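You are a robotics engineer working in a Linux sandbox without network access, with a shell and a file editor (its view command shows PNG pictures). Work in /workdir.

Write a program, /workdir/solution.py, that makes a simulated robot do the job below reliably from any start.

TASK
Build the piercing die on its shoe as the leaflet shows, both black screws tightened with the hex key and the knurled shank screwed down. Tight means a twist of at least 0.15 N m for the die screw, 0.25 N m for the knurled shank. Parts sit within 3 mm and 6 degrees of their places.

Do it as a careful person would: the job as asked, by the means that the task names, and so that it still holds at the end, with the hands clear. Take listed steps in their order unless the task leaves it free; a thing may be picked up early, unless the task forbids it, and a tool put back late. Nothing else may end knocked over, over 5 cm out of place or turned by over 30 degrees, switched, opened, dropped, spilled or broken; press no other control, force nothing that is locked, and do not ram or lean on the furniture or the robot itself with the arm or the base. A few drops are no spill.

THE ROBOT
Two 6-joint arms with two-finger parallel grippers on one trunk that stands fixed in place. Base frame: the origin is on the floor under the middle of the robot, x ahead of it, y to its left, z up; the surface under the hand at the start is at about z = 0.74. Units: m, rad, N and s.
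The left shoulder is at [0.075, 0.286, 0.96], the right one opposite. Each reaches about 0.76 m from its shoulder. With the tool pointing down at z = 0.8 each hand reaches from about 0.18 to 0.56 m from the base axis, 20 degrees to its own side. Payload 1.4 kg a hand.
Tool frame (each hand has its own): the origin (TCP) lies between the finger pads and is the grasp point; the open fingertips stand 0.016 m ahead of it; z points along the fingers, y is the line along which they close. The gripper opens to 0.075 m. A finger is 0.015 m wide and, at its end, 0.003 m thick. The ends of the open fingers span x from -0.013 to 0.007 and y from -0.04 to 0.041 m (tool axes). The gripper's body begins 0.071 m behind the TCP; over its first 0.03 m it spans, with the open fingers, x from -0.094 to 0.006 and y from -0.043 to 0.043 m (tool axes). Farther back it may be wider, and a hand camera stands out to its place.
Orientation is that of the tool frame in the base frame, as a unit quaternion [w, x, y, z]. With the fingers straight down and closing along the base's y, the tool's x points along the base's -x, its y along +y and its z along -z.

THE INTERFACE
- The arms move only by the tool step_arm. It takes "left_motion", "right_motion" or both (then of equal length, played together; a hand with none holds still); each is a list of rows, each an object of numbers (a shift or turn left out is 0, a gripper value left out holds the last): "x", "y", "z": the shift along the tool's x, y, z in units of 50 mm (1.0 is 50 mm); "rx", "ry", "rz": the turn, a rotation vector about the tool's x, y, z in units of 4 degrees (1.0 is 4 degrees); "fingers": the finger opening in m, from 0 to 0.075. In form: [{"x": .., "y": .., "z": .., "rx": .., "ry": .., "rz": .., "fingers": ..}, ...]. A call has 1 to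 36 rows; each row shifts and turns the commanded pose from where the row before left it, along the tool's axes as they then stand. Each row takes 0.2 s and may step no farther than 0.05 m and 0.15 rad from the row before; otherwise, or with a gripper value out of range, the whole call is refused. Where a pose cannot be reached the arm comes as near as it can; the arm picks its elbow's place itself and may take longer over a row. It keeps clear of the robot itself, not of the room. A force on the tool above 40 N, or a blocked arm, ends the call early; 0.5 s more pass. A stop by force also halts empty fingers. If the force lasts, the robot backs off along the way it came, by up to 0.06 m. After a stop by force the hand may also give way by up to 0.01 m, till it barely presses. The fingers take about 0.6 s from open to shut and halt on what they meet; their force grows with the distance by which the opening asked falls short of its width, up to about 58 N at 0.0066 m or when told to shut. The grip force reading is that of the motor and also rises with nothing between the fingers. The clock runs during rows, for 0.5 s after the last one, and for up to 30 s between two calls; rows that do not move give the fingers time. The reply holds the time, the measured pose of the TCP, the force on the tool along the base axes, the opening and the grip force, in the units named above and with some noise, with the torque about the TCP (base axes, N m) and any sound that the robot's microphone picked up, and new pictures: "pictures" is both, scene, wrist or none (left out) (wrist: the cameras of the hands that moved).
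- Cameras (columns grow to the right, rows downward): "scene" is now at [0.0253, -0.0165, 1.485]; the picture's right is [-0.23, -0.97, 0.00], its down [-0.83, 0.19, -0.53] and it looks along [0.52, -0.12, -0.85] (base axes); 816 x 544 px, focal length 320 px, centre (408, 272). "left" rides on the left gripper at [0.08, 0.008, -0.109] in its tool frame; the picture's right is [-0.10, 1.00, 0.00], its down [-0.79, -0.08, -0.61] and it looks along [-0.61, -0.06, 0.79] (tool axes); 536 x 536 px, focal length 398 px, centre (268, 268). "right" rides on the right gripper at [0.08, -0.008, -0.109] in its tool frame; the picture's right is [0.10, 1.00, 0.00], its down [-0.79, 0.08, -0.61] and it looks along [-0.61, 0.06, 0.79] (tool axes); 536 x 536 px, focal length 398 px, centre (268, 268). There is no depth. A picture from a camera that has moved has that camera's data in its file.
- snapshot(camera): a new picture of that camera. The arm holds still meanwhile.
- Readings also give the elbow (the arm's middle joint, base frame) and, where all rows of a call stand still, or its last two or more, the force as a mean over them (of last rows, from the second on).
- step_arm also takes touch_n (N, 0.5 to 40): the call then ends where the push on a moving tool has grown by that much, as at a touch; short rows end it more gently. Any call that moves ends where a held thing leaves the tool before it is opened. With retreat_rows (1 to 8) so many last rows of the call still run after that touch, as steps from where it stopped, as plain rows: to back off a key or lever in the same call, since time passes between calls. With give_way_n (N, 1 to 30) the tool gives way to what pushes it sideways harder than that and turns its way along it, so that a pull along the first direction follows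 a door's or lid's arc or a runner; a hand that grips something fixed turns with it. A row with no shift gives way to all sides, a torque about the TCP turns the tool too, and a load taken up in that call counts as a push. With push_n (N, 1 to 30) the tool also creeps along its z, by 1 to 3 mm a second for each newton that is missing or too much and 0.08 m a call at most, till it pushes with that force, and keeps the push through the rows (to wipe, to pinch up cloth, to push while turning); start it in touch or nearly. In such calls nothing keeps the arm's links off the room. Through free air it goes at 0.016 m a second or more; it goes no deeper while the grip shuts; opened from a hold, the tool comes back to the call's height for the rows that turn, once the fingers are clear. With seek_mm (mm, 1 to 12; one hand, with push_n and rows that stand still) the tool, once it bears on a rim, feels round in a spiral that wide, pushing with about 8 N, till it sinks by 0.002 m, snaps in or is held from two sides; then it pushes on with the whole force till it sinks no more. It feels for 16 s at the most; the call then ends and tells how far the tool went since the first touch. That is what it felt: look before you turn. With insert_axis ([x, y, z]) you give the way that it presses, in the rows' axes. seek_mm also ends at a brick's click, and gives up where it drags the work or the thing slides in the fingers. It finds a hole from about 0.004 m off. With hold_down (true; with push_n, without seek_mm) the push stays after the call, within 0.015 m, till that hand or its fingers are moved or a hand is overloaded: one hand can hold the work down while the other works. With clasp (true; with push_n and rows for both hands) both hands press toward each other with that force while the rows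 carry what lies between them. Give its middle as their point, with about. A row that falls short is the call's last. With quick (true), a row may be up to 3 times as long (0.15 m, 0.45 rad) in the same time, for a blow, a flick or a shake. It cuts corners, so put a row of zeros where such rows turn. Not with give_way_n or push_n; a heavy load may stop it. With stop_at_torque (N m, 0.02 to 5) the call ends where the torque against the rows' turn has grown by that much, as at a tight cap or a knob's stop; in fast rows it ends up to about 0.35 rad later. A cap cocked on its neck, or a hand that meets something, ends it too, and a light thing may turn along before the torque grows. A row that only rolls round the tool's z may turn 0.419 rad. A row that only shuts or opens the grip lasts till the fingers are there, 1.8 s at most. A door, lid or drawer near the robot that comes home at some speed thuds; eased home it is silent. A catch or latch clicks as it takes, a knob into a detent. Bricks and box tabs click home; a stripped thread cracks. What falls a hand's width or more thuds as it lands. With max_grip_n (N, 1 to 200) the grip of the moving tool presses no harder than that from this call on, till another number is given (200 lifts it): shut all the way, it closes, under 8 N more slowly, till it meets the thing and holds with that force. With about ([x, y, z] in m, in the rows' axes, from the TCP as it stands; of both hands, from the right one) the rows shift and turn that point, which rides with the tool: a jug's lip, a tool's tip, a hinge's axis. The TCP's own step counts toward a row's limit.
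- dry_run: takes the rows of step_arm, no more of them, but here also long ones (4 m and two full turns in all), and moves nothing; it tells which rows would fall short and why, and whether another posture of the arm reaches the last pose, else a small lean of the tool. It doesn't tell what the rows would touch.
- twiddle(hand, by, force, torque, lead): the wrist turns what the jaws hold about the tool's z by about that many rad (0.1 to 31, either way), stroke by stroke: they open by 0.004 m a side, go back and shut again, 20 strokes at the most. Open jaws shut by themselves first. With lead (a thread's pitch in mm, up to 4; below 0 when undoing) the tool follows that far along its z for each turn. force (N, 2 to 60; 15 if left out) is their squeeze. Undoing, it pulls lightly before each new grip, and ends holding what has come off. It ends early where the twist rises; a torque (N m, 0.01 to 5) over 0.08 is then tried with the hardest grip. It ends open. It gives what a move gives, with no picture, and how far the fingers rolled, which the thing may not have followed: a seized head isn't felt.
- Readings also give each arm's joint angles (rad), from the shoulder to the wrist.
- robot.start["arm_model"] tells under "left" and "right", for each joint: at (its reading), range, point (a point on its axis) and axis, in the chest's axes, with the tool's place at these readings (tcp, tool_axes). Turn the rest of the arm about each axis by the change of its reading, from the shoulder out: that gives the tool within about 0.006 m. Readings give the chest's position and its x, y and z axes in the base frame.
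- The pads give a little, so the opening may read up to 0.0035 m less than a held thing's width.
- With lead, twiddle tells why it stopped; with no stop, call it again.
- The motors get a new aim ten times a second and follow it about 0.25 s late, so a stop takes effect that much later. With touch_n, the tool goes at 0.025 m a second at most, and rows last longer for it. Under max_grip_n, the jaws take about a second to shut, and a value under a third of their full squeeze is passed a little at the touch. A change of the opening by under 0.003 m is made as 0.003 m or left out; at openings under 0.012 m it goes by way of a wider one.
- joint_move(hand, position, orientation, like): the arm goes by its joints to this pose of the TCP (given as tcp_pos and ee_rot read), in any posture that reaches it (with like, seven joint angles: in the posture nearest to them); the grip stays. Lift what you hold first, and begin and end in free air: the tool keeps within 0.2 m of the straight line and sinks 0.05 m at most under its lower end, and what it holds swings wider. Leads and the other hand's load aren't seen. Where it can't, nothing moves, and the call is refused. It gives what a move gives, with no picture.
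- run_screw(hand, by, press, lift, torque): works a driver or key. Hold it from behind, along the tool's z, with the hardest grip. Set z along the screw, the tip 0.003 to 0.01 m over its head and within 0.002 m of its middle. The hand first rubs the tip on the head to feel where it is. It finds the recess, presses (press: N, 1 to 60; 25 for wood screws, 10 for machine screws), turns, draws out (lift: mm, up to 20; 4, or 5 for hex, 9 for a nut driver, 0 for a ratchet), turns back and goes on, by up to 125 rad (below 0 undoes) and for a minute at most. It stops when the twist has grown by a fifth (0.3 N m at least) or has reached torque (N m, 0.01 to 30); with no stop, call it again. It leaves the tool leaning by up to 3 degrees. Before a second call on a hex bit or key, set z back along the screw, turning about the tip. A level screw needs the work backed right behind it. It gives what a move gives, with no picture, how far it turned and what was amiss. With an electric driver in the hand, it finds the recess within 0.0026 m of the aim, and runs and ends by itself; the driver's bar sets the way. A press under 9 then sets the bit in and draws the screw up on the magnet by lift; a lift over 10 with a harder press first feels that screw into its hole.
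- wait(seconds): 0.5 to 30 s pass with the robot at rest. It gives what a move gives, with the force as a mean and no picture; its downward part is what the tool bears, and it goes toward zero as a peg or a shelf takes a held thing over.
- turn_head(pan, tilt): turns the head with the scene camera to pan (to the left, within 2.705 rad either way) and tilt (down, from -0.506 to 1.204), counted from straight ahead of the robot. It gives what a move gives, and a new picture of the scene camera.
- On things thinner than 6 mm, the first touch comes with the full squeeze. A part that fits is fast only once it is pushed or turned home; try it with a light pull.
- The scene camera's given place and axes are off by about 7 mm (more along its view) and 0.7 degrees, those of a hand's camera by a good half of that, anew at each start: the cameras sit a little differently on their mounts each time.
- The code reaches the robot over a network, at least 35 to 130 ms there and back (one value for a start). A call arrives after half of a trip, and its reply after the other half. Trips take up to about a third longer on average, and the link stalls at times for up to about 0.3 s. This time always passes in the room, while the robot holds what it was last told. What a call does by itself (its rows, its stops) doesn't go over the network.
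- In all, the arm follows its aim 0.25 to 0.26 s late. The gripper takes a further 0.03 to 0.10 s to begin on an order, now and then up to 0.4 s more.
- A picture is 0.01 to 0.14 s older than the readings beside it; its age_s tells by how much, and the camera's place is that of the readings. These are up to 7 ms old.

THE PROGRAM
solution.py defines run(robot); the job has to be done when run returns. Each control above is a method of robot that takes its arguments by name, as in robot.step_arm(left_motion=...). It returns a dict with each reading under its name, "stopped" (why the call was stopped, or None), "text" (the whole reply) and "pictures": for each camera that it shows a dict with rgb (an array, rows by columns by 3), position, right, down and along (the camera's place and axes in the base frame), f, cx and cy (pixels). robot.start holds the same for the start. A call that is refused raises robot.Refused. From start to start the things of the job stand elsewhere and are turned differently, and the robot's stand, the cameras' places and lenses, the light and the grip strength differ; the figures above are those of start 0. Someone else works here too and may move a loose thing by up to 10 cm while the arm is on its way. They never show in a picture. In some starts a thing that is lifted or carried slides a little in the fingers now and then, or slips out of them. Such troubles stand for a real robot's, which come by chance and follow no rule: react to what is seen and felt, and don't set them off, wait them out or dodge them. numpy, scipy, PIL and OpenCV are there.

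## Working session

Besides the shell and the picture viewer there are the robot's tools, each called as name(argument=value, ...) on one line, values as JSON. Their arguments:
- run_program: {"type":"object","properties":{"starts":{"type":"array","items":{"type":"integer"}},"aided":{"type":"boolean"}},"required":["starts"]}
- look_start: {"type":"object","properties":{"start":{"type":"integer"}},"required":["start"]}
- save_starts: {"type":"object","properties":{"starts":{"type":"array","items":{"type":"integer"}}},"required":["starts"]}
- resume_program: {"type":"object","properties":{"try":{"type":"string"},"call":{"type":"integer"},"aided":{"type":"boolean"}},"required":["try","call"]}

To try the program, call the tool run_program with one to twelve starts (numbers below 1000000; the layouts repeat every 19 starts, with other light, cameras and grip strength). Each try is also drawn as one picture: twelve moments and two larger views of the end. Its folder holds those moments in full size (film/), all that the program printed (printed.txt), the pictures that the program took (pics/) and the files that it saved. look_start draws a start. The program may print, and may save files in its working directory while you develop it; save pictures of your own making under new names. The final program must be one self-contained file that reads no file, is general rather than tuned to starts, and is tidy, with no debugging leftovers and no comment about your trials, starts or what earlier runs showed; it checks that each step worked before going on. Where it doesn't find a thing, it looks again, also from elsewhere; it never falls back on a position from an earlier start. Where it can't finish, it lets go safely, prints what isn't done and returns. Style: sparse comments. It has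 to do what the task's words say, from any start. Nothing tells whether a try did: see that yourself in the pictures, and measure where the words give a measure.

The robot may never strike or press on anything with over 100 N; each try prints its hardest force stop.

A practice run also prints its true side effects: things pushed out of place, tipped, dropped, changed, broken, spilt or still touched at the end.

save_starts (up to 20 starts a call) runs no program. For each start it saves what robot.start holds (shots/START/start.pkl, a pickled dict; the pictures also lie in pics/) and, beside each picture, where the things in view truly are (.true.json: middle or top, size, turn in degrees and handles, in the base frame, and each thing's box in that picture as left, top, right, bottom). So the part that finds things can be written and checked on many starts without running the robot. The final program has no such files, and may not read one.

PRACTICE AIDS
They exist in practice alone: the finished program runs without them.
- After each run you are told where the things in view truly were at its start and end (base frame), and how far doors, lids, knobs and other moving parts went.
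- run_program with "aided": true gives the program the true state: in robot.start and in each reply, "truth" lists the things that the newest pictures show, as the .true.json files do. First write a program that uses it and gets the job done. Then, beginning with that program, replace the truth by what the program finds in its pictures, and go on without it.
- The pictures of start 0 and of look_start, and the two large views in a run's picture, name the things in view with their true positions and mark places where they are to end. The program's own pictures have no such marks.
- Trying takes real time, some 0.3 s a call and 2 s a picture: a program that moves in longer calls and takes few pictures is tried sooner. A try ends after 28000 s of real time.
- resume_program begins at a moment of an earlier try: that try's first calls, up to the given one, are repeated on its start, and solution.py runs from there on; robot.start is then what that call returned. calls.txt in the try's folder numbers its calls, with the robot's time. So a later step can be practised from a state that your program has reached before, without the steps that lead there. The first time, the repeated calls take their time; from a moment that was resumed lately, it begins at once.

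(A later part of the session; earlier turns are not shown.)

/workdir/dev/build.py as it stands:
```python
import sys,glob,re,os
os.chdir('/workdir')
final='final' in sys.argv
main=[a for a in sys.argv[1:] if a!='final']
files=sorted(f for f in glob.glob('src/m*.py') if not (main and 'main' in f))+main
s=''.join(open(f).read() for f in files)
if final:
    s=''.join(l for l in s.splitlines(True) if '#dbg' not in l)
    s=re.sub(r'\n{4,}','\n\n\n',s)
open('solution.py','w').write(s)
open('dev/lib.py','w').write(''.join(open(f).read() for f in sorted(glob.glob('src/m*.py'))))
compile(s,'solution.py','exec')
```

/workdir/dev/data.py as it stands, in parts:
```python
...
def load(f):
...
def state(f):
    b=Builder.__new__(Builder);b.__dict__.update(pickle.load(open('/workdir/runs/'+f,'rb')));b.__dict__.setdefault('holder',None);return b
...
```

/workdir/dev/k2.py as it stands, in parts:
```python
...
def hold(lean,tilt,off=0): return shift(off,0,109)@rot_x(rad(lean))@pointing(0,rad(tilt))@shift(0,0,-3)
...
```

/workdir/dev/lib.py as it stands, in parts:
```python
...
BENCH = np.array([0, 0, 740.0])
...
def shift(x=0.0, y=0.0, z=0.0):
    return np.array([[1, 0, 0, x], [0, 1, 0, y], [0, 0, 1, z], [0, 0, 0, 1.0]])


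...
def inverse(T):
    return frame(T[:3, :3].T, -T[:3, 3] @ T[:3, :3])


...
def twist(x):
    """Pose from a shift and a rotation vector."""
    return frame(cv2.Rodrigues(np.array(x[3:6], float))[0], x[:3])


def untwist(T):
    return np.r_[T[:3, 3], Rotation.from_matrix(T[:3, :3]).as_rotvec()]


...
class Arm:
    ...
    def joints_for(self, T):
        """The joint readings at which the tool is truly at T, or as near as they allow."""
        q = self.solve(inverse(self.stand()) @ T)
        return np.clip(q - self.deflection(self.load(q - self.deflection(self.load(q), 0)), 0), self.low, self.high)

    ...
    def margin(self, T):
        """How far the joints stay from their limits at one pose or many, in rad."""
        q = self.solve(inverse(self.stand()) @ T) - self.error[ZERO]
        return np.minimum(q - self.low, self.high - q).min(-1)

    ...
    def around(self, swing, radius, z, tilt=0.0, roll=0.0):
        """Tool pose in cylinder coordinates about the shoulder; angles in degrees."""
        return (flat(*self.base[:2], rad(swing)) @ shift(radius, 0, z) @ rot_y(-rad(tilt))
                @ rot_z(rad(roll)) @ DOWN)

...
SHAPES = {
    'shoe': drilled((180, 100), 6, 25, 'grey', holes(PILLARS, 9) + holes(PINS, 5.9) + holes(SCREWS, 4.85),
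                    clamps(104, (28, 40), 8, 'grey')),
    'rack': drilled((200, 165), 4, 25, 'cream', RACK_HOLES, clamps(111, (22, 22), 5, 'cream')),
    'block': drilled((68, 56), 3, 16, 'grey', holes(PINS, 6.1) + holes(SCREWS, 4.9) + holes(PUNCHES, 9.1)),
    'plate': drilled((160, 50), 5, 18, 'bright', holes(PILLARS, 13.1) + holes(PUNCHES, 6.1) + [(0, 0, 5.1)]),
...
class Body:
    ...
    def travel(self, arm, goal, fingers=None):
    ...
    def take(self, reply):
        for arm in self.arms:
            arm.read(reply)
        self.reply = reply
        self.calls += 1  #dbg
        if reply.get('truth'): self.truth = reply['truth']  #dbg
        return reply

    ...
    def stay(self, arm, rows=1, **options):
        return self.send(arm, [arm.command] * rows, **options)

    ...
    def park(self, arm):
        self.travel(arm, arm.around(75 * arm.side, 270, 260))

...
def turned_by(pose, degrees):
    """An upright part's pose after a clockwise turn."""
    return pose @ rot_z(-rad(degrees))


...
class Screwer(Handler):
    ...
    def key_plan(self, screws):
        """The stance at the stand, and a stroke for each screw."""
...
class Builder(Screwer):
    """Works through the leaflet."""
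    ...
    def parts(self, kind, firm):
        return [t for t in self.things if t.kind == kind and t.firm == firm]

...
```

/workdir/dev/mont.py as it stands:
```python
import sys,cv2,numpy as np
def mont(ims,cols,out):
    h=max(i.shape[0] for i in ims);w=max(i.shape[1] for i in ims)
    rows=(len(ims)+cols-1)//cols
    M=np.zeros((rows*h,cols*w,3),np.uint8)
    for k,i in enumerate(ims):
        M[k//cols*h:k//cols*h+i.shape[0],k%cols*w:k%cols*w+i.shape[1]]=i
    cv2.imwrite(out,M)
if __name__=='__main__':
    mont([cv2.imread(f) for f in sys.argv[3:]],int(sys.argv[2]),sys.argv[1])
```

```bash
cd /workdir; cat src/m2_view.py dev/x_common.py dev/x_f.py dev/s.sh dev/sec.sh; ls runs/047_start2 | head -50; grep -h "STOP" runs/047_start*/notes.txt | cut -c1-400
```

```text
# ---------------------------------------------------------------- pictures

def camera_frame(picture):
    u, _, v = np.linalg.svd(np.c_[picture['right'], picture['down'], picture['along']])
    return frame(u @ v, 1000 * np.array(picture['position']) - BENCH)


def sample(image, pixels):
    """Bilinear look-up at an array of (column, row)."""
    points = np.asarray(pixels, np.float32).reshape(-1, 2)
    count = len(points)
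    grid = np.zeros((-(-count // 1024) * 1024 or 1024, 2), np.float32)
    grid[:count] = points
    values = cv2.remap(image, grid.reshape(-1, 1024, 2), None, cv2.INTER_LINEAR)
    return values.reshape(len(grid), *image.shape[2:])[:count].reshape(*np.shape(pixels)[:-1], *image.shape[2:])


class View:
    """A picture with its camera's pose; that of a hand camera follows the arm's calibration."""
    play, carries, screens = np.zeros((3, 3)), None, ()

    def __init__(self, picture, arm=None):
        self.rgb = np.ascontiguousarray(picture['rgb'])
        self.f = picture['f']
        self.centre = np.array([picture['cx'], picture['cy']]) - 0.5
        self.arm = arm
        self.pose = camera_frame(picture)
        if arm:
            self.q, self.slack, self.width = arm.q, arm.slack, arm.width
        self.update()

    def update(self):
        self.free = np.zeros(self.rgb.shape[:2], np.uint8)
        self.free[2:-2, 2:-2] = 1
        if self.arm:
            self.tool = self.arm.true_chain(self.q, self.slack)[6]
            self.pose = self.tool @ self.arm.eye
            for side in (-1, 1):
                slices = [[(x, side * (self.width / 2 + y), z) for x, y in ((7, 0), (7, thick), (low, 0))]
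                          for z, low, thick in FINGER]
                for a, b in zip(slices, slices[1:]):
                    self.hide(apply(self.tool, a + b), 4)
            self.hide(apply(self.tool, list(product((7,), (-150, 150), (-54, -105)))), 4)

    def hide(self, points, border=2):
        local = apply(inverse(self.pose), points)
        if (local[:, 2] > 5).all():
            hull = cv2.convexHull(np.round(self.pixels(local)).astype(np.int32))
            cv2.fillConvexPoly(self.free, hull, 0)
            cv2.polylines(self.free, [hull], True, 0, 2 * border)

    def pixels(self, local):
        return local[..., :2] / np.maximum(local[..., 2:], 1) * self.f + self.centre

    def project(self, points):
        return self.pixels(apply(inverse(self.pose), points))

    def on_plane(self, pixels, z):
        rays = (np.asarray(pixels) - self.centre) / self.f @ self.pose[:3, :2].T + self.pose[:3, 2]
        return self.pose[:3, 3] + rays * (z - self.pose[2, 3]) / np.minimum(rays[..., 2:], -1e-3)

    def shows(self, pixels):
        return sample(self.free, pixels) > 0

    @property
    def image(self):
        return cv2.GaussianBlur(self.rgb.astype(np.float32), (0, 0), 0.7)


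import sys,types
_m=types.ModuleType('lib');_m.__dict__.update(globals());sys.modules['lib']=_m
for _c in list(globals().values()):
    if isinstance(_c,type) and _c.__module__=='<run_path>': _c.__module__='lib'
KIND={'guide pillar':'pillar','dowel pin':'pin','die button':'button','die spring':'spring','punch':'punch','die screw':'screw','guide bush':'bush','punch plate':'plate','die block':'block','knurled shank':'shank','red hex key':'key','leaflet':'leaflet'}
def finish(b,extra=None):
    st={k:v for k,v in b.robot.start.items() if k!='pictures'}
    st['pictures']={k:{a:c for a,c in v.items() if a!='rgb'} for k,v in b.robot.start['pictures'].items()}
    pickle.dump(dict(start=st,log=LOG,err=[a.error for a in b.arms],things=[(t.kind,t.pose) for t in b.things],sight=[(s[0].name,s[1],s[2],s[3].kind,s[4],s[5]) for s in b.calibration.sightings],tips=[(v.arm.name,p) for v,p in b.calibration.tips],scene=(b.scene.rgb,b.scene.f,b.scene.pose),truth=getattr(b,'alltruth',None),extra=extra,bench=getattr(b,'bench',None)),open('log.pkl','wb'))
def gather(b,r):
    if not hasattr(b,'alltruth'): b.alltruth={}
    if r.get('truth'): b.truth=r['truth']
    for t in r.get('truth') or []: b.alltruth[(t['name'],tuple(np.round(t['centre'],2)))]=t
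def snap(b,arm,tag=''):
    r=b.robot.snapshot(camera=arm.name);gather(b,r);v=View(r['pictures'][arm.name],arm)
    LOG.append(('pic',arm.name,tag,v.rgb,arm.q,arm.slack,arm.width));return v
def shot(b,v,tag,*things,half=110):
    import copy
    b.shots=getattr(b,'shots',0)+1
    if not os.path.exists('shots'): os.mkdir('shots')
    im=np.clip((v.rgb[:,:,::-1]/255.)**.8*255,0,255).astype(np.uint8);s=360/half/2
    c=np.clip(v.project(things[0].middle).astype(int),half,536-half)
    im=cv2.resize(im[c[1]-half:c[1]+half,c[0]-half:c[0]+half],(360,360),interpolation=cv2.INTER_CUBIC)
    for t,col in zip(things,[(0,255,0),(0,255,255),(255,0,255),(255,255,0)]):
        P=edge_points(v,t,t.pose,[o for o in b.things if o is not t and o.kind!=t.kind or norm(o.middle-t.middle)>20])[0]
        for p in v.project(apply(t.pose,P)): cv2.circle(im,tuple(np.round(((p-c+half+.5)*s-.5)*8).astype(int).tolist()),6,col,-1,cv2.LINE_AA,3)
    cv2.putText(im,f'{b.calls} {tag} {things[0].kind}',(3,14),0,.5,(255,255,255),1,cv2.LINE_AA)
    cv2.imwrite(f'shots/{b.calls:04d}_{b.shots:03d}_{tag}.png',im)
    pickle.dump(dict(view=v,tag=tag,things=things,all=b.things,held=b.held,grip=b.grip,bench=b.bench),open(f'shots/{b.calls:04d}_{b.shots:03d}_{tag}.pkl','wb'))
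def save(b,tag=''):
    st={k:v for k,v in b.__dict__.items() if k not in('robot','reply','views','truth')}
    pickle.dump(st,open(f'state{b.calls}.pkl','wb'));note('== state',b.calls,tag)
def restore(cls,robot,f):
    b=cls.__new__(cls);b.__dict__.update(pickle.load(open('/workdir/runs/'+f,'rb')));b.robot=robot;b.views=[];b.__dict__.setdefault('holder',None)
    for t in b.things: t.shape=SHAPES[t.kind]
    for a in b.arms: a.__dict__.setdefault("astray",np.zeros(3))
    return b
def bye(b):
    for a in b.arms: b.park(a)
    b.robot.turn_head(pan=2.6,tilt=-0.4)


def tr(b,*names):
    return [(t['name'][:9],np.array(t['centre'])*1e3-BENCH,t['yaw'],t['tilt']) for t in getattr(b,'truth',[]) if any(n in t['name'] for n in names)]
def watch(b,arm,point,dist=170,tilt=(10,45)):
    obstacles=Obstacles(b.others());cloud=b.cloud(arm,75);best=None
    for _ in range(400):
        x=b.random.uniform((dist,-60,tilt[0],-10),(dist+120,60,tilt[1],10));T=b.aim(arm,point,*x)
        if arm.margin(T)>.05 and b.gap(cloud,T,obstacles)>15 and not Obstacles(b.others(b.key)).hidden(point[None],(T@arm.eye)[:3,3])[0]:
            c=x[0]+abs(x[1])
            if best is None or c<best[0]: best=(c,T)
    return best[1]

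def run(robot):
    R=open('/workdir/dev/RESUME').read().strip()
    if R: b=restore(Builder,robot,R)
    else: b=Builder(robot)
    t0=time.time()
    try:
        b.build()
    except Trouble as e:
        print('GAVE UP',e,b.jobs[0][0]);note('GAVE UP',e);save(b)
    b.withdraw()
    b.robot.turn_head(pan=2.6,tilt=-0.4)
    print('calls',b.calls,'real',round(time.time()-t0),'cpu',round(time.process_time()))
#!/bin/bash
# s.sh RUNGLOB : events only
for d in /workdir/runs/$1; do echo "#### $(basename $d)"; sed 's/array//g; s/np.float64//g; s/  */ /g' $d/notes.txt | awk '/^== state/{s=$3" "$4" "$5" "$6} /PECK|LOST|TROUBLE|GAVE|RESYNC|STOP|tight path|foot/{ if ($0 !~ /torque grew/) {k=$1; if (s!=ps){printf "\n[%s]", s; ps=s; pk=""}; if (k==pk && k=="PECK") printf "+"; else printf " %s;", substr($0,1,'${2:-60}'); pk=k}}' | cut -c1-${3:-420}; echo; done
#!/bin/bash
# sec.sh RUN state [grep -v] [head] [skip] [width]
f=$(ls -d /workdir/runs/$1 | tail -1)/notes.txt
awk "/^== state $2( |\$)/{f=1} f" $f | sed 's/array//g; s/np.float64//g; s/  */ /g; s/\[ /[/g; s/ \]/]/g; s/hand out of reach, approached as far as the arm can//' | grep -v "sight\| part \|overview${3:+\|$3}" | cut -c1-${6:-170} | tail -n +${5:-1} | head -${4:-40}
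calls.txt
film
film.png
log.pkl
notes.txt
pics
printed.txt
shots
solution.py
state171.pkl
state207.pkl
state239.pkl
state269.pkl
state2733.pkl
state300.pkl
state339.pkl
state379.pkl
state452.pkl
state463.pkl
state662.pkl
state903.pkl
state926.pkl
  STOP right stopped in row 19 (right hand): the torque grew by the amount asked; the commanded pose is now the measured one [] [2.3 2.3 0.9] 17.2
  STOP right None [('right hand out of reach, approached as far as the arm can', "row 16 (row 16: the arm can't take that pose from this posture; short by 0.009 m and 0.07 rad)")] [-2.3  0.3  0.3] 16.9
  STOP right stopped in row 15 (right hand): the torque grew by the amount asked; the commanded pose is now the measured one [] [-0.6 -0.9 -0.7] 17.2
  STOP right None [('right hand out of reach, approached as far as the arm can', 'row 7 (row 7: the arm would meet the other arm; short by 0.005 m and 0.07 rad)')] [-2.8 -1.1 -1.9] 74.8
  STOP left None [('left hand out of reach, approached as far as the arm can', 'row 2 (row 2: the arm would meet the other arm; short by 0.013 m and 0.07 rad)')] [-1.7  0.9 -0.6] 75.0
  STOP left None [('left hand out of reach, approached as far as the arm can', 'row 1 (row 1: the arm would meet the other arm; short by 0.008 m and 0.052 rad)')] [-2.5  1.3 -1. ] 75.0
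  STOP left None [('left hand out of reach, approached as far as the arm can', 'row 2 (row 2: the arm would meet the other arm; short by 0.02 m and 0.105 rad)')] [0.1 0.8 0.5] 75.0
  STOP left None [('left hand out of reach, approached as far as the arm can', 'row 7 (row 7: the arm would meet the other arm; short by 0.014 m and 0.087 rad)')] [ 3.  -1.3 -0.1] 75.0
  STOP left None [('left hand out of reach, approached as far as the arm can', 'row 1 (row 1: the arm would meet the other arm; short by 0.01 m and 0.0 rad)')] [2.8 0.  0.5] 75.0
  STOP left None [('left hand out of reach, approached as far as the arm can', 'row 1 (row 1: the arm would meet the other arm; short by 0.015 m and 0.087 rad)')] [ 2.6 -0.2 -0.5] 75.0
  STOP left None [('left hand out of reach, approached as far as the arm can', 'row 1 (row 1: the arm would meet the other arm; short by 0.011 m and 0.0 rad)')] [ 2.5 -1.5 -0.3] 75.0
  STOP left None [('left hand out of reach, approached as far as the arm can', 'row 1 (row 1: the arm would meet the other arm; short by 0.015 m and 0.087 rad)')] [ 3.1 -0.6 -0.2] 75.0
  STOP left None [('left hand out of reach, approached as far as the arm can', 'row 1 (row 1: the arm would meet the other arm; short by 0.011 m and 0.0 rad)')] [ 2.  -0.7 -0.2] 75.0
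  STOP right stopped in row 16 (right hand): the torque grew by the amount asked; the commanded pose is now the measured one [] [-3.3 -1.8  1.2] 17.2
  STOP right stopped in row 15 (right hand): the torque grew by the amount asked; the commanded pose is now the measured one [] [-1.  -1.8  0. ] 17.2
  STOP right stopped in row 14 (right hand): the torque grew by the amount asked; the commanded pose is now the measured one [] [-0.2  0.2 -0.2] 17.3
  STOP right stopped in row 6 (right hand): the torque grew by the amount asked; the commanded pose is now the measured one [] [-3.1 -1.4 -1.6] 17.3
  STOP right stopped in row 30 (right hand): the torque grew by the amount asked; the commanded pose is now the measured one [] [-3.9 -1.1 -0.2] 42.9
  STOP right stopped in row 25 (right hand): the torque grew by the amount asked; the commanded pose is now the measured one [] [3.  2.8 1.5] 17.1
  STOP right stopped in row 9 (right hand): the torque grew by the amount asked; the commanded pose is now the measured one [] [-2.8 -0.7 -1.9] 17.1
  STOP right stopped in row 29 (right hand): the torque grew by the amount asked; the commanded pose is now the measured one [] [ 1.1 -0.9  0.2] 43.1
```

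```bash
cd /workdir; dev/sec.sh 047_start2 339 "wide\|host" 50; echo; dev/sec.sh 047_start2 926 "wide\|host" 50
```

```text
== state 339 fit a screw
screw plan left 0.87 2.19 tilt 56 [-8.28 0. 33.89] drop 0 [480.34 273.05 6.13] to [323.41 10.18 24.5]
 spot screw q 1.49 1.0 share 0.58 65 [0.5 -1. 0.] [-0.52 -0.79 -0.46 0.46]
 miss [0.1 0.45 0.55]
 grip 11.7 13.0 [1.49 2.39 1.12 -0.27 0.21 -0.09]
 vantages 100 [(1, 344, -148, 29), (1, 291, -75, 15)]
 STOP right None [('right ', 'row 7 (row 7: the arm would meet the other arm; short by 0.005 m and 0.07 rad)')] [-2.8 -1.1 -1.9] 74.8
 track 3 0.55 109 [1.18 -0.78 -7.65] slip [3.16 -0.37 2.61 0.05 1.24 -0.07] arm [1.6 -0.51 -3.57] [0.4 0.48 0.38]
 miss [0.08 -0.11 -0.23]
 down 0.81 -1 [1.15 0.28] F [-7.7 6.4 13.]
 inspect screw 0.59 129 [0.08 -0.15 0.2] 0.04 [0.59, 0.34, 0.38, 0.21, 0.33] (([16.59, 2.82, 0.]), 165.0, 0)
== state 379 fit a screw
screw plan left 0.43 0.42 tilt -88 [11.05 0. 25.38] drop 0 [220.95 -59.87 6.13] to [225. -49.32 3.86]
 spot screw q 1.84 1.0 share 0.68 80 [-2.5 1. 0.] [-0.16 0.17 -0.28 -0.16]
 miss [-0.15 -0.54 -0.08]
 grip 12.1 13.0 [0.23 0.27 0.06 -0.01 -0.03 -0.42]
 track 1 0.75 55 [-0.35 -0.06 -0.87] slip [-0.26 -0.3 0.23 0.01 1.43 0.11] arm [-0. -0. -0.] [0.71 0.1 0.55]
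 miss [-1.11 -0.36 0.39]
 down 0.9 -1 [2.23 -0.37] F [-0.3 0.5 1.4]
screw plan right 0.78 2.06 tilt 56 [-8.28 0. 33.89] drop 0 [225. -35. 6.13] to [359.83 -35.49 24.5]
 spot screw q 1.31 1.0 share 0.55 66 [0. -3. 0.] [0.66 -0.21 -0.41 -0.4]
 miss [0.56 -0.1 -2.89]
 grip 11.7 13.0 [1.81 -0.57 -2.49 -0.17 0.68 -0.53]
 vantages 100 [(1, 332, 114, 13), (1, 302, 58, 30)]
 STOP left None [('left ', 'row 2 (row 2: the arm would meet the other arm; short by 0.013 m and 0.07 rad)')] [-1.7 0.9 -0.6] 75.0
 STOP left None [('left ', 'row 1 (row 1: the arm would meet the other arm; short by 0.008 m and 0.052 rad)')] [-2.5 1.3 -1.] 75.0
 STOP left None [('left ', 'row 2 (row 2: the arm would meet the other arm; short by 0.02 m and 0.105 rad)')] [0.1 0.8 0.5] 75.0
 track 2 0.44 72 [-1.02 -0.13 -1.74] slip [1.09 0.39 1.13 -0.04 0.39 0.04] arm [-1.2 -0.5 -0.13] [1.32 1.64 0.8]
 miss [0.43 0.13 -0.33]
 down 0.29 -1 [-2.38 -1.49] F [-4.7 -1.1 9.3]
 LAG left [-6.97 0.78 0.84]
 STOP left None [('left ', 'row 7 (row 7: the arm would meet the other arm; short by 0.014 m and 0.087 rad)')] [3. -1.3 -0.1] 75.0
 STOP left None [('left ', 'row 1 (row 1: the arm would meet the other arm; short by 0.01 m and 0.0 rad)')] [2.8 0. 0.5] 75.0
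 STOP left None [('left ', 'row 1 (row 1: the arm would meet the other arm; short by 0.015 m and 0.087 rad)')] [2.6 -0.2 -0.5] 75.0
 STOP left None [('left ', 'row 1 (row 1: the arm would meet the other arm; short by 0.011 m and 0.0 rad)')] [2.5 -1.5 -0.3] 75.0
 STOP left None [('left ', 'row 1 (row 1: the arm would meet the other arm; short by 0.015 m and 0.087 rad)')] [3.1 -0.6 -0.2] 75.0
 STOP left None [('left ', 'row 1 (row 1: the arm would meet the other arm; short by 0.011 m and 0.0 rad)')] [2. -0.7 -0.2] 75.0
 inspect screw 0.8 61 [0.07 0.07 -0.12] -0.01 [0.8, 0.27, 0.32, 0.26, 0.23] (([16.17, 2.49, 0.]), 149.0, 0)
== state 452 tighten the screws
key plan 10.39 right tilt 8.0 0 [126, 126]
 spot key q 2.93 0.7 share 0.32 76 [0.5 6.5 0.] [-0.17 -0.75 -0.68 0.47]
 miss [-0.45 -0.41 -0.18]
 grip 17.2 18 [0.31 0.26 0.58 0.17 -0.36 -0.85]
== state 463 
 vantages 100 [(0, 225, -74, 62), (1, 373, 153, 21)]
 track 2 0.79 141 [0.25 3.77 -2.45] slip [-4.3 -0.39 1.78 0.01 -0.3 -0.07] arm [0.92 -1.23 -1.29] [0.46 0.34 0.42]
 head [359.87 -35.52 53.76] 0.81 54 (([16.13, 2.52, -0.26]), 149.0, 0) 
 miss [-0.08 -0.53 -1.2]
 in [-0.52 -0.13 -1.97] [0.6 2. 7.5]
 wound 124.87 Tz 0.05 [] F [-3.4 -2.1 1.2] off [-0.06 1.38 1.72]

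== state 926 put the key back
== state 926 fit a pillar
pillar plan left 0.43 0.51 tilt 8 [-3.39 0. 57.55] drop 0 [377.66 268.39 61.] to [342.16 -70.65 5.5]
 spot pillar q 1.11 0.73 share 0.83 100 [-2. -0.5 0.] [0.3 -0.27 -0.38 -0.28]
 miss [0.72 0.01 0.24]
 grip 15.1 16.0 [-0.37 -0.59 0.88 -0.46 -0.27 0.21]
 vantages 100 [(0, 230, 115, 66), (1, 312, -173, 26)]
 track 2 0.9 84 [-0.33 0.17 2.71] slip [0.08 -0.18 -1.38 0.26 -0.81 -0.02] arm [-0.18 0.72 1.33] [0.34 0.33 0.42]
 miss [0.11 0.84 -0.54]
 down 22.66 18.45 [0.79 -2.91] F [1.9 -1.9 -0.3]
 PECK 0.0 0.0
 track 2 0.86 79 [1.6 0.71 -0.76] slip [0.15 -0.03 -0.83 -0.13 0.42 0.02] arm [1.66 0.86 -0.21] [0.35 0.33 0.52]
 miss [0.36 -0.64 -0.71]
 down 21.34 16.81 [2. -2.71] F [0.9 -0.7 -0.3]
 PECK -0.0 0.0
 miss [0.95 -0. -0.55]
 down 22.27 16.84 [0.57 -4.01] F [-0.4 1.1 0.3]
 PECK -0.41 1.75
 miss [-0.66 1.97 -2.72]
 miss [-0.04 0.24 -2.44]
 down 24.65 20.1 [1.47 -3.51] F [-3.6 3.4 -1.]
 PECK -1.72 0.52
 miss [0.96 -0.08 -1.64]
 down 23.61 18.78 [1.45 -4.39] F [-0.1 0.6 -0.9]
 PECK -1.31 -1.23
 miss [0.2 -0.35 -0.29]
 down 23.47 18.92 [0.87 -2.89] F [-1.9 3. -0.8]
 PECK 0.41 -1.75
 miss [0.02 -0.69 -0.66]
 down 24.02 19.05 [1.37 -3.84] F [-0.4 0.8 -1.5]
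 PECK 1.72 -0.52
 miss [0.13 -0.19 -0.01]
 down 16.41 11.99 [0.45 -2.21] F [-0.7 0.4 -0.8]
 track 2 0.78 51 [-0.7 -1.24 1.17] slip [-0.13 -0.02 0.02 -0.09 -0.01 0.02] arm [0.83 -0.3 0.96] [0.47 0.34 1.54]
 foot [0.22 -0.09 -3.69]
 PECK 1.31 1.23
 track 2 0.81 79 [-1.05 -0.53 -0.19] slip [-0.14 -0.06 -0.07 -0.08 0.05 0.02] arm [0.54 0.4 -0.49] [0.36 0.33 0.51]
 miss [0.56 0.05 -0.34]
 down 23.88 18.58 [2.51 -3.39] F [0. -0.2 0.3]
 PECK -3.23 -1.59
 miss [0.83 -0.44 1.28]
 down 22.53 18.07 [0.01 -2.45] F [-1.8 0.9 0.5]
 PECK -1.45 -3.3
 miss [-0.42 0.35 -1.71]
 down 26.0 21.69 [0.43 -3.47] F [-3.5 6. -2.]
 PECK 1.01 -3.46
 miss [0.46 -0.23 -0.4]
 down 24.15 19.13 [1.21 -3.22] F [-0.5 0.8 -0.9]
 PECK 2.99 -2.0
 miss [0.22 0.34 -1.43]
```

```bash
cd /workdir; cat > dev/x_j.py <<'EOF'


def run(robot):
    b=Builder(robot)
    arm=b.arms[0]
    def err(tag): print(tag,np.round(untwist(inverse(arm.command)@arm.reading)*[1,1,1,57,57,57],1),round(b.reply['time_s'],1))
    def jm():
        T=arm.command;x,y,z,w=Rotation.from_matrix(T[:3,:3]).as_quat()
        r=b.take(robot.joint_move(hand=arm.name,position=((T[:3,3]+BENCH)/1000).tolist(),orientation=[w,x,y,z]))
        return r
    b.park(b.arms[1])
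    P=[arm.around(-30,400,200,30),arm.around(-10,350,170,0,40),arm.around(-40,450,220,45,-30)]
    for T in P: b.travel(arm,T);b.stay(arm,2);err('clean')
    r=jm();err('jm');print(r['text'][:150])
    for T in P: b.travel(arm,T);b.stay(arm,2);err('after')
    arm.command=arm.command@twist(np.array([4,-3,5,.03,.02,-.04]))
    for T in P: b.travel(arm,T);b.stay(arm,2);err('desync')
    r=jm();err('jm');b.stay(arm,2);err('jm')
    for T in P: b.travel(arm,T);b.stay(arm,2);err('after')
    b.park(arm)
    b.robot.turn_head(pan=2.6,tilt=-0.4)
EOF
python dev/build.py dev/x_common.py dev/x_j.py
```

```text
(no output)
```

run_program(starts=[1])

```text
start 1: the program ran to its end; ended at 67 s after 30 calls; force stops 0; side effects: none; picture: runs/048_start1/film.png
truly, at the start (base frame, m): guide pillar middle [0.493, 0.22, 0.801], turned -90.0 degrees; dowel pin middle [0.571, 0.049, 0.757], turned -74.0 degrees; die button middle [0.655, 0.178, 0.752], turned 39.0 degrees; die spring middle [0.592, -0.161, 0.765], turned 62.0 degrees; punch middle [0.355, -0.022, 0.764], turned 161.0 degrees; guide pillar middle [0.493, 0.17, 0.801], turned -90.0 degrees; dowel pin middle [0.605, 0.137, 0.757], turned 37.0 degrees; die button middle [0.375, 0.023, 0.752], turned -173.0 degrees; die spring middle [0.535, -0.288, 0.765], turned 70.0 degrees; guide bush middle [0.48, -0.378, 0.753], turned -77.0 degrees; punch middle [0.273, -0.118, 0.764], turned -120.0 degrees; die block middle [0.356, -0.33, 0.748], turned 153.0 degrees; punch plate middle [0.361, -0.175, 0.749], turned 80.0 degrees; die screw middle [0.599, -0.094, 0.745], turned 7.0 degrees; die screw middle [0.57, 0.097, 0.745], turned -115.0 degrees; knurled shank middle [0.651, 0.09,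 0.759], turned 116.0 degrees
truly, at the end (base frame, m): guide pillar middle [0.493, 0.22, 0.801], turned -90.0 degrees; guide bush middle [0.35, -0.593, 0.753], turned 149.0 degrees; guide pillar middle [0.493, 0.17, 0.801], turned -90.0 degrees; die screw middle [0.57, 0.097, 0.745], turned -115.0 degrees; knurled shank middle [0.651, 0.09, 0.759], turned 116.0 degrees
clean [-0.5  0.9 -2.6  0.1  0.   0.5] 6.3
clean [ 0.4  1.3 -0.4  0.  -0.   0.3] 11.6
clean [ 0.8 -0.4  0.5  0.1  0.1 -0.4] 17.8
jm [ 1.4 -1.1  0.2  0.1  0.1 -0.4] 18.6
time_s: 18.6
left_tcp_pos: [0.4084, 0.0069, 0.9641]
left_ee_rot: [0.391, 0.524, 0.756, -0.04]
left_contact_force: [2.3, -2.6, 0.2]
left_ft_torque: [0.
after [-0.4  0.  -0.1 -0.3 -0.3  0.1] 21.6
after [-0.5  0.7 -1.  -0.  -0.3  0.1] 25.6
after [ 0.6 -0.7  0.   0.2  0.1 -0.6] 31.7
desync [-8.   3.5 -6.6 -1.3 -2.6  2.1] 34.6
desync [ -6.   -1.  -10.5   0.8  -3.2   1.4] 39.8
desync [-2.8  2.6 -4.4 -1.7 -0.8  1.9] 44.3
jm [-1.2  0.9 -0.5 -0.4 -0.1  0.3] 45.1
jm [-1.3  0.9 -0.5 -0.2 -0.1  0.3] 46.0
after [-1.3  0.7  0.6 -0.1 -0.6  0.5] 49.0
after [-0.2  0.8 -1.1  0.  -0.4  0.2] 52.9
after [ 0.5 -0.5 -0.1  0.3  0.5 -0.2] 59.0
```

```bash
cd /workdir; grep "== state" runs/047_start0/notes.txt | tr '\n' ' '; echo; dev/sec.sh 047_start0 805 "wide\|host\|miss" 135 1 130 | grep -v "^ in \|track" | head -100
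```

```text
== state 164  == state 164 fit a pin == state 199 fit a pin == state 238 fit a block == state 268 fit a button == state 301 fit a button == state 347 fit a screw == state 384 fit a screw == state 457 tighten the screws == state 468  == state 805  == state 1491  == state 1644  == state 1700 put the key back == state 1700 fit a pillar == state 2468 fit a pillar == state 2586  
== state 805 
 vantages 100 [(1, 444, 158, 15), (1, 329, 92, 14)]
 LAG left [-4.47 -4.04 -1.13]
 head [525.73 -185.35 53.72] 0.73 45 (([0.27, 2.35, -0.22]), -177.0, 0) 
 wound 125.51 Tz 0.01 [] F [-1.4 -1.3 0.6] off [1.54 -0.32 2.24]
 head [525.73 -185.31 53.57] 0.82 45 (([0.27, 2.31, -0.07]), 121.0, 0) 
 wound 125.52 Tz 0.03 [] F [-3.6 -3.7 -1.2] off [-1.26 3.34 -1.1]
 head [525.72 -185.29 53.46] 0.8 45 (([0.28, 2.29, 0.04]), 67.0, 0) 
 wound 125.62 Tz 0.04 [] F [-4.5 -4. -0.8] off [-0.65 4.43 -1.86]
 head [525.72 -185.28 53.46] 0.69 45 (([0.28, 2.28, 0.04]), 27.0, 0) 
 wound 125.31 Tz 0.02 [] F [-3.8 -4.4 -0.9] off [-0.33 3.95 -1.49]
 head [525.71 -185.25 53.3] 0.8 45 (([0.29, 2.25, 0.2]), -16.0, 0) 
 wound 125.66 Tz 0.06 [] F [-3.9 -3.3 -1.3] off [-0.86 3.46 -2.05]
 head [525.64 -185.23 52.91] 0.84 44 (([0.36, 2.23, 0.59]), -93.0, 0) 
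 wound 125.52 Tz 0.06 [] F [-4.1 -4. -1.2] off [-0.27 5.53 -1.25]
 head [525.65 -185.23 52.85] 0.75 44 (([0.35, 2.23, -0.35]), -137.0, 0) 
 wound 125.33 Tz 0.05 [] F [-4.4 -3.8 -0.4] off [0.49 5.77 -1.46]
 head [525.64 -185.25 52.76] 0.77 44 (([0.36, 2.25, -0.26]), -137.0, 0) 
 wound 125.52 Tz 0.03 [] F [-3.5 -4.2 -1.] off [1.42 7.12 -2.4]
 head [525.63 -185.24 52.5] 0.8 44 (([0.37, 2.24, 0.]), 158.0, 0) 
 wound 125.43 Tz 0.06 [] F [-3.3 -3.4 -1.3] off [1.3 7.08 -1.22]
 settle 2 [-1. 0.6 0.4] [-0.05 0.02 0.]
 head [525.64 -185.23 52.51] 0.8 44 (([0.36, 2.23, -0.01]), 157.0, 0) 
 wound 125.28 Tz 0.04 [] F [-4.6 -3.8 -0.9] off [2.6 5.67 -1.7]
 head [525.65 -185.22 52.44] 0.77 44 (([0.35, 2.22, 0.06]), 102.0, 0) 
 wound 125.13 Tz 0.03 [] F [-4. -4. -0.6] off [2.31 6.28 -1.65]
 head [525.64 -185.22 52.36] 0.73 44 (([0.36, 2.22, 0.14]), 102.0, 0) 
 wound 125.33 Tz 0.03 [] F [-5. -3.7 -0.9] off [2.11 6.92 -1.71]
 head [525.68 -185.21 52.27] 0.73 44 (([0.32, 2.21, 0.23]), 44.0, 0) 
 wound 125.38 Tz 0.03 [] F [-3. -3.4 -1.8] off [3.27 7.12 -1.95]
 head [525.7 -185.23 51.95] 0.67 43 (([0.3 , 2.23, 0.55]), -16.0, 0) 
 wound 125.39 Tz 0.04 [] F [-4.1 -4.1 -0.6] off [4.1 7.22 -2.04]
 head [525.69 -185.28 51.66] 0.72 43 (([0.31, 2.28, -0.16]), -77.0, 0) 
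 wound 125.48 Tz 0.03 [] F [-3.7 -4.1 -1.3] off [3.94 7.36 -2.07]
 head [525.67 -185.28 51.33] 0.71 42 (([0.33, 2.28, 0.17]), -136.0, 0) 
 wound 125.44 Tz 0.07 [] F [-5.8 -4.3 -0.9] off [4.58 8.4 -2.76]
 head [525.63 -185.3 51.26] 0.69 42 (([0.37, 2.3 , 0.24]), 179.0, 0) 
 wound 125.21 Tz 0.03 [] F [-5.7 -4.6 -0.9] off [5.66 7.89 -1.78]
 head [525.65 -185.25 51.37] 0.74 43 (([0.35, 2.25, 0.13]), 179.0, 0) 
 wound 125.12 Tz 0.05 [] F [-4.8 -2.4 -1.5] off [5.97 8.23 -2.41]
 head [525.6 -185.22 51.32] 0.71 42 (([0.4 , 2.22, 0.18]), 177.0, 0) 
 wound 125.22 Tz 0.02 [] F [-3.6 -2.8 -1.7] off [5.92 8.16 -2.31]
 head [525.6 -185.17 51.09] 0.69 42 (([0.4 , 2.17, 0.41]), 176.0, 0) 
 wound 125.47 Tz 0.05 [] F [-4. -3.7 -0.9] off [5.08 9.25 -1.85]
 head [525.55 -185.18 51.06] 0.67 42 (([0.45, 2.18, 0.44]), 155.0, 0) 
 wound 125.2 Tz 0.01 [] F [-3.7 -3.8 -1.] off [6.4 9.81 -2.01]
 head [525.56 -185.16 51.32] 0.69 42 (([0.44, 2.16, 0.18]), 103.0, 0) 
 wound 125.43 Tz 0.03 [] F [-4.8 -3.9 -0.5] off [7.97 10.15 -2.83]
 head [525.55 -185.15 50.88] 0.74 42 (([0.45, 2.15, -0.38]), 44.0, 0) 
 wound 125.46 Tz 0.08 [] F [-5. -3.7 -1.] off [8.28 10.52 -2.55]
 head [525.6 -185.13 50.58] 0.69 42 (([0.4 , 2.13, -0.08]), -15.0, 0) 
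 wound 125.21 Tz 0.03 [] F [-3.3 -2. -1.3] off [8.95 9.13 -2.33]
 head [525.57 -185.14 50.26] 0.68 41 (([0.43, 2.14, 0.24]), -79.0, 0) 
 wound 125.22 Tz 0.04 [] F [-4.4 -3.3 -1.4] off [9.57 10.19 -2.03]
 head [525.54 -185.15 50.21] 0.76 41 (([0.46, 2.15, 0.29]), -79.0, 0) 
 wound 125.4 Tz 0.05 [] F [-2. -2.2 -0.8] off [11.38 9.51 -2.19]
 head [525.53 -185.15 49.99] 0.8 41 (([0.47, 2.15, 0.51]), -151.0, 0) 
 wound 125.35 Tz 0.08 [] F [-3.7 -2.8 -1.3] off [10.95 10.1 -2.38]
 head [525.56 -185.13 50.02] 0.76 41 (([0.44, 2.13, 0.48]), -152.0, 0) 
 wound 125.51 Tz 0.02 [] F [-3.1 -4.1 -0.3] off [10.5 10.3 -2.56]
 head [525.55 -185.16 49.88] 0.68 41 (([0.45, 2.16, 0.62]), 162.0, 0) 
 wound 125.17 Tz 0.03 [] F [-3.8 -3.3 -0.3] off [11.08 10.39 -2.67]
 head [525.57 -185.16 49.65] 0.72 40 (([0.43, 2.16, -0.15]), 89.0, 0) 
 wound 125.28 Tz 0.02 [] F [-3.2 -3.4 -1.1] off [11.66 10.23 -3.21]
 head [525.61 -185.15 49.37] 0.8 40 (([0.39, 2.15, 0.13]), 41.0, 0) 
 wound 125.0 Tz -0.01 [] F [-3.4 -3.4 -1.6] off [11.99 10.52 -2.44]
TROUBLE a screw does not get tight
 LAG right [-12.54 -6.98 2.24]
 STOP right None [('right ', "row 16 (row 16: the arm can't take that pose from this posture; short by 0.009 m and 0.07 rad)")] [-
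 vantages 3 [(1, 459, 119, 10), (1, 475, 117, 10)]
 LAG left [-6.37 -2.94 -1.03]
 down 0.95 -1 [0.41 -3.03] F [-9.2 2.1 -0.6]
```

```bash
cd /workdir; cat dev/data.py | head -60; dev/sec.sh 047_start0 457 "wide\|host" 22 1 150; dev/sec.sh 047_start0 805 "wide\|host" 22 1 150; sed -n 840,870p runs/047_start0/calls.txt | cut -c1-200
```

```text
from lib import *
import glob
from mont import mont
def load(f):
    d=pickle.load(open(f,'rb'))
    arms={n:Arm(n,d['start']) for n in('left','right')};V=[]
    for n,p,q,sl,w in d['views']:
        a=arms.get(n)
        if a: a.q,a.slack,a.width=q,sl,w
        V.append(View(p,a))
    T={}
    for L in d['truth']:
        for t in L or []: T[(t['name'],tuple(np.round(t['centre'],2)))]=t
    return arms,V,list(T.values())
def ortho(v,x0,x1,y0,y1,z,s):
    x,y=np.meshgrid(np.arange(x1,x0,-s),np.arange(y1,y0,-s),indexing='ij')
    return sample(v.rgb,v.project(np.dstack([x,y,0*x+z])))[:,:,::-1].copy()
class Run:
    def __init__(s,f):
        if not f.endswith('pkl'): f=sorted(glob.glob(f'/workdir/runs/{f}/log.pkl'))[-1]
        s.d=d=pickle.load(open(f,'rb'));s.arms={n:Arm(n,d['start']) for n in('left','right')}
        for a,e in zip(s.arms.values(),d['err']): a.error=e
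        s.things=[Thing(*t) for t in d['things']];s.truth=list((d['truth'] or {}).values())
        s.pics=[l for l in d['log'] if l[0] in('pic','cal')]
    def view(s,l):
        if isinstance(l,int): l=s.pics[l]
        a=s.arms[l[1]];a.q,a.slack,a.width=l[4:7];p=dict(s.d['start']['pictures'][l[1]],rgb=l[3]);v=View(p,a);v.tag=l[2];return v
    def thing(s,k): return [t for t in s.things if t.kind==k][0]
def overlay(v,things,centre=None,half=60,s=4,others=(),gamma=.8):
    im=np.clip((v.rgb[:,:,::-1]/255.)**gamma*255,0,255).astype(np.uint8)
    c=np.array([268,268]) if centre is None else np.clip(v.project(centre).astype(int),half,536-half)
    if centre is None: half=268
    im=cv2.resize(im[c[1]-half:c[1]+half,c[0]-half:c[0]+half],None,fx=s,fy=s,interpolation=cv2.INTER_CUBIC)
    for t in things:
        P=edge_points(v,t,t.pose,others)[0]
        for p in v.project(apply(t.pose,P)): cv2.circle(im,tuple(np.round(((p-c+half+.5)*s-.5)*8).astype(int).tolist()),7,(0,255,0),-1,cv2.LINE_AA,3)
    return im
Arm.astray=np.zeros(3)
def state(f):
    b=Builder.__new__(Builder);b.__dict__.update(pickle.load(open('/workdir/runs/'+f,'rb')));b.__dict__.setdefault('holder',None);return b
def tilt_of(h): return round(np.degrees(np.arctan2(h.pose[0,2],-h.pose[2,2])))
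def layout_dir(n): return '019_start1' if n==1 else f'024_start{n}' if n in(0,3,4,6,7,8,9) else f'025_start{n}'
def layout(n):
    b=layout0(n)
    for t in b.things: t.shape=SHAPES[t.kind]
    r=Run(layout_dir(n));b.views=[r.view(l) for l in r.pics];b.locate_leaflet(b.views);b.truth=r.truth
    b.bench[b.bench[:,0]>b.bench[:,0].mean(),0]-=45
    return b
def layout0(n): return state(layout_dir(n)+'/'+sorted(glob.glob(f'/workdir/runs/{layout_dir(n)}/state*.pkl'))[0].split('/')[-1])
exec('KIND='+open('/workdir/dev/x_common.py').read().split('KIND=')[1].split('def finish')[0])
== state 457 tighten the screws
key plan 14.31 right tilt 48.0 17 [126, 126]
 spot key q 1.0 0.3 share 0.73 137 [-4.5 6.75 0.] [0.8 -1.74 2.95 -1.21]
 miss [-0.07 -0.08 -0.03]
 grip 17.2 18 [0.11 0.28 0.75 -0.06 -0.17 0.25]
== state 468 
 vantages 100 [(1, 401, 164, 15), (1, 331, 83, 21)]
 track 3 0.73 297 [-0.21 3. -1.71] slip [-0.86 -0.06 2.82 0.09 1.34 0.36] arm [0.08 2.57 -0.58] [0.43 0.37 0.43]
 head [489.88 -139.39 54.02] 0.82 51 (([0.12, 2.39, -0.52]), 174.0, 0) 
 miss [-0.24 0.91 -0.73]
 miss [1.33 0.3 -0.15]
 miss [-1. -0.33 -2.22]
 in [0.4 0.43 -3.33] [0.7 -0.5 1.4]
 wound 125.61 Tz 0.07 [] F [-3.1 -4.8 -4.8] off [-4.09 2.22 -2.18]
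 track 3 0.8 297 [-0.86 1.43 0.29] slip [-0.92 0.1 1.29 0.05 0.41 0.] arm [-0.83 3.13 -0.13] [0.45 0.36 0.43]
 head [489.96 -139.3 53.81] 0.76 50 (([0.04, 2.3 , -0.31]), 56.0, 0) 
 miss [0.5 1.02 0.42]
 miss [1.08 -0.19 -0.38]
 miss [1.53 -0.1 0.71]
 in [0.55 0.42 -1.32] [-0.1 -0.3 2.6]
 wound 125.46 Tz 0.07 [] F [-0.6 -1.5 -3.2] off [-4.26 1.3 -2.47]
 track 3 0.83 284 [-0.14 -0.52 -0.28] slip [-0.21 0.02 0.63 -0.06 0.13 -0.] arm [-0.94 2.2 -0.16] [0.44 0.36 0.44]
== state 805 
 vantages 100 [(1, 444, 158, 15), (1, 329, 92, 14)]
 LAG left [-4.47 -4.04 -1.13]
 track 3 0.82 298 [-1.12 -3.51 -1.22] slip [1.35 -0.26 -1.33 0.05 -2.34 -0.14] arm [-2.04 -5.83 -1.35] [0.46 0.4 0.41]
 head [525.73 -185.35 53.72] 0.73 45 (([0.27, 2.35, -0.22]), -177.0, 0) 
 miss [1.44 -0.3 -0.67]
 miss [0.98 -0.29 0.23]
 miss [-0.53 0.72 -1.62]
 in [0.14 1. -2.81] [4.7 -1.5 5.5]
 wound 125.51 Tz 0.01 [] F [-1.4 -1.3 0.6] off [1.54 -0.32 2.24]
 track 3 0.86 306 [-0.11 0.02 -0.27] slip [0.05 0.07 0.62 -0.07 -0.12 0.02] arm [-2.09 -6.48 -1.2] [0.45 0.39 0.39]
 head [525.73 -185.31 53.57] 0.82 45 (([0.27, 2.31, -0.07]), 121.0, 0) 
 miss [-0.31 -0.06 -0.18]
 in [-0.09 1.68 -2.91] [2.5 -0.4 3.3]
 wound 125.52 Tz 0.03 [] F [-3.6 -3.7 -1.2] off [-1.26 3.34 -1.1]
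 track 3 0.85 307 [-0.39 -0.83 -0.45] slip [-0.19 0.01 0.38 -0.06 0.23 0.] arm [-2.38 -7.32 -1.52] [0.45 0.39 0.38]
 head [525.72 -185.29 53.46] 0.8 45 (([0.28, 2.29, 0.04]), 67.0, 0) 
 miss [0.74 -0.46 0.63]
 miss [0.98 0.07 -1.06]
 miss [-0.79 0.06 -2.05]
 in [0.08 0.6 -2.98] [0.4 -0.1 2.4]
 wound 125.62 Tz 0.04 [] F [-4.5 -4. -0.8] off [-0.65 4.43 -1.86]
840 1175.0 s step_arm
841 1176.2 s step_arm
842 1182.1 s step_arm
843 1182.9 s step_arm
844 1183.9 s step_arm
845 1187.7 s step_arm
846 1188.6 s step_arm
847 1188.7 s snapshot
848 1189.5 s step_arm
849 1189.6 s snapshot
850 1192.5 s step_arm
851 1193.3 s step_arm
852 1193.5 s snapshot
853 1194.5 s step_arm
854 1195.3 s step_arm
855 1196.2 s step_arm
856 1197.0 s step_arm
857 1197.9 s step_arm
858 1198.7 s step_arm
859 1199.5 s step_arm
860 1200.3 s step_arm
861 1201.2 s step_arm
862 1202.4 s step_arm
863 1208.5 s step_arm
864 1209.3 s step_arm
865 1210.3 s step_arm
866 1214.1 s step_arm
867 1215.0 s step_arm
868 1215.8 s step_arm
869 1215.9 s snapshot
870 1216.8 s step_arm
```

```bash
cd /workdir/dev; export OMP_NUM_THREADS=1 OPENBLAS_NUM_THREADS=1; cat > d7.py <<'EOF'
from data import *
np.set_printoptions(precision=2,suppress=True,linewidth=170)
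b=state('047_start0/state457.pkl')
for t in b.things: t.shape=SHAPES[t.kind]
screws=b.parts('screw',True)
o,S=b.key_plan(screws)
b2=state('047_start0/state805.pkl');arm=b2.holder
print(arm.low,arm.high);print(np.degrees(arm.error[:6]))
print(inverse(b2.grip)); print(o.hold.pose)
for s in S:
  for z in (0,14):
    print('z',z)
    for a in range(0,127,21):
        T=shift(z=z)@turned_by(s.start,a)@inverse(b2.grip)
        print(a,arm.joints_for(T),round(arm.margin(T),2),T[:3,3])
d=pickle.load(open('/workdir/runs/047_start0/log.pkl','rb'))
for j in d['start']['arm_model']['right']['joints'] if 'joints' in d['start']['arm_model']['right'] else [d['start']['arm_model']['right']]: print(j)
EOF
python d7.py
```

```text
[-2.58 -1.54  0.45 -1.54 -1.54 -2.06] [3.02 2.06 2.95 1.54 1.54 2.06]
[-0.48  0.68 -0.21 -0.06  0.29  0.57]
[[ -0.62  -0.01   0.79 -15.79]
 [ -0.01   1.     0.01  -0.97]
 [ -0.79   0.    -0.62 110.97]
 [  0.     0.     0.     1.  ]]
[[ -0.67   0.     0.74  -3.94]
 [  0.     1.     0.     0.  ]
 [ -0.74   0.    -0.67 103.13]
 [  0.     0.     0.     1.  ]]
z 0
0 [0.13 0.57 1.54 0.76 0.88 1.22] 0.66 [ 489.1  -155.23  158.97]
21 [0.17 0.36 1.91 0.22 0.7  0.7 ] 0.84 [ 483.48 -153.93  158.97]
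42 [ 0.26  0.24  2.12 -0.08  0.38  0.31] 0.82 [ 478.7  -150.71  158.97]
63 [ 0.38  0.2   2.18 -0.17  0.   -0.01] 0.75 [ 475.39 -145.98  158.97]
84 [ 0.5   0.24  2.12 -0.08 -0.38 -0.33] 0.82 [ 473.99 -140.39  158.97]
105 [ 0.59  0.35  1.92  0.21 -0.69 -0.72] 0.85 [ 474.69 -134.67  158.97]
126 [ 0.64  0.56  1.56  0.74 -0.88 -1.24] 0.66 [ 477.4  -129.57  158.97]
z 14
0 [0.13 0.56 1.51 0.8  0.88 1.22] 0.66 [ 489.1  -155.23  172.97]
21 [0.17 0.34 1.88 0.27 0.7  0.7 ] 0.84 [ 483.48 -153.93  172.97]
42 [ 0.26  0.22  2.09 -0.02  0.38  0.31] 0.85 [ 478.7  -150.71  172.97]
63 [ 0.38  0.17  2.16 -0.11  0.   -0.01] 0.78 [ 475.39 -145.98  172.97]
84 [ 0.5   0.21  2.09 -0.02 -0.38 -0.33] 0.84 [ 473.99 -140.39  172.97]
105 [ 0.59  0.33  1.89  0.26 -0.69 -0.72] 0.85 [ 474.69 -134.67  172.97]
126 [ 0.64  0.54  1.53  0.79 -0.88 -1.24] 0.66 [ 477.4  -129.57  172.97]
z 0
0 [0.02 0.65 1.41 0.81 0.88 1.23] 0.66 [ 523.42 -201.1   158.97]
21 [0.06 0.43 1.81 0.25 0.7  0.7 ] 0.84 [ 517.96 -199.22  158.97]
42 [ 0.15  0.31  2.02 -0.05  0.39  0.31] 0.91 [ 513.54 -195.51  158.97]
63 [ 0.26  0.27  2.1  -0.15  0.01  0.  ] 0.84 [ 510.75 -190.47  158.97]
84 [ 0.38  0.3   2.04 -0.07 -0.36 -0.31] 0.9 [ 509.94 -184.76  158.97]
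105 [ 0.46  0.41  1.84  0.22 -0.68 -0.69] 0.86 [ 511.24 -179.14  158.97]
126 [ 0.51  0.62  1.46  0.75 -0.88 -1.2 ] 0.67 [ 514.46 -174.36  158.97]
z 14
0 [0.02 0.64 1.38 0.85 0.88 1.23] 0.66 [ 523.42 -201.1   172.97]
21 [0.06 0.41 1.78 0.3  0.7  0.7 ] 0.84 [ 517.96 -199.22  172.97]
42 [0.15 0.29 2.   0.   0.39 0.31] 0.94 [ 513.54 -195.51  172.97]
63 [ 0.26  0.24  2.07 -0.09  0.01  0.  ] 0.87 [ 510.75 -190.47  172.97]
84 [ 0.38  0.28  2.01 -0.01 -0.36 -0.31] 0.93 [ 509.94 -184.76  172.97]
105 [ 0.46  0.39  1.81  0.27 -0.68 -0.69] 0.86 [ 511.24 -179.14  172.97]
126 [ 0.51  0.61  1.43  0.8  -0.88 -1.2 ] 0.67 [ 514.46 -174.36  172.97]
{'at': [0.42813, 0.07994, 0.0, 1.67779, 1.37968, 1.56661, 0.42481], 'range': [[-2.58309, 3.01942], [-1.53589, 2.05949], [0.0, 0.0], [0.03491, 3.05433], [-1.53589, 1.53589], [0.03491, 3.10669], [-2.05949, 2.05949]], 'point': [[0.06, -0.3, -0.0409], [0.0782, -0.2917, 0.0], [0.0782, -0.2917, 0.0], [0.0974, -0.2829, 0.2632], [0.3265, -0.1784, 0.2766], [0.3627, -0.1619, 0.2028], [0.3269, -0.1781, 0.1673]], 'axis': [[0.0, 0.0, 1.0], [-0.4151, 0.9098, 0.0], [0.0, 0.0, 0.0], [-0.4151, 0.9098, 0.0], [-0.4151, 0.9098, 0.0], [-0.9098, -0.4151, -0.0043], [0.0021, 0.0056, -1.0]], 'slides': [False, False, False, False, False, False, False], 'tcp': [0.2832, -0.1775, 0.0362], 'tool_axes': [[-1.0, -0.0033, -0.0021], [-0.0033, 1.0, 0.0056], [0.0021, 0.0056, -1.0]]}
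```

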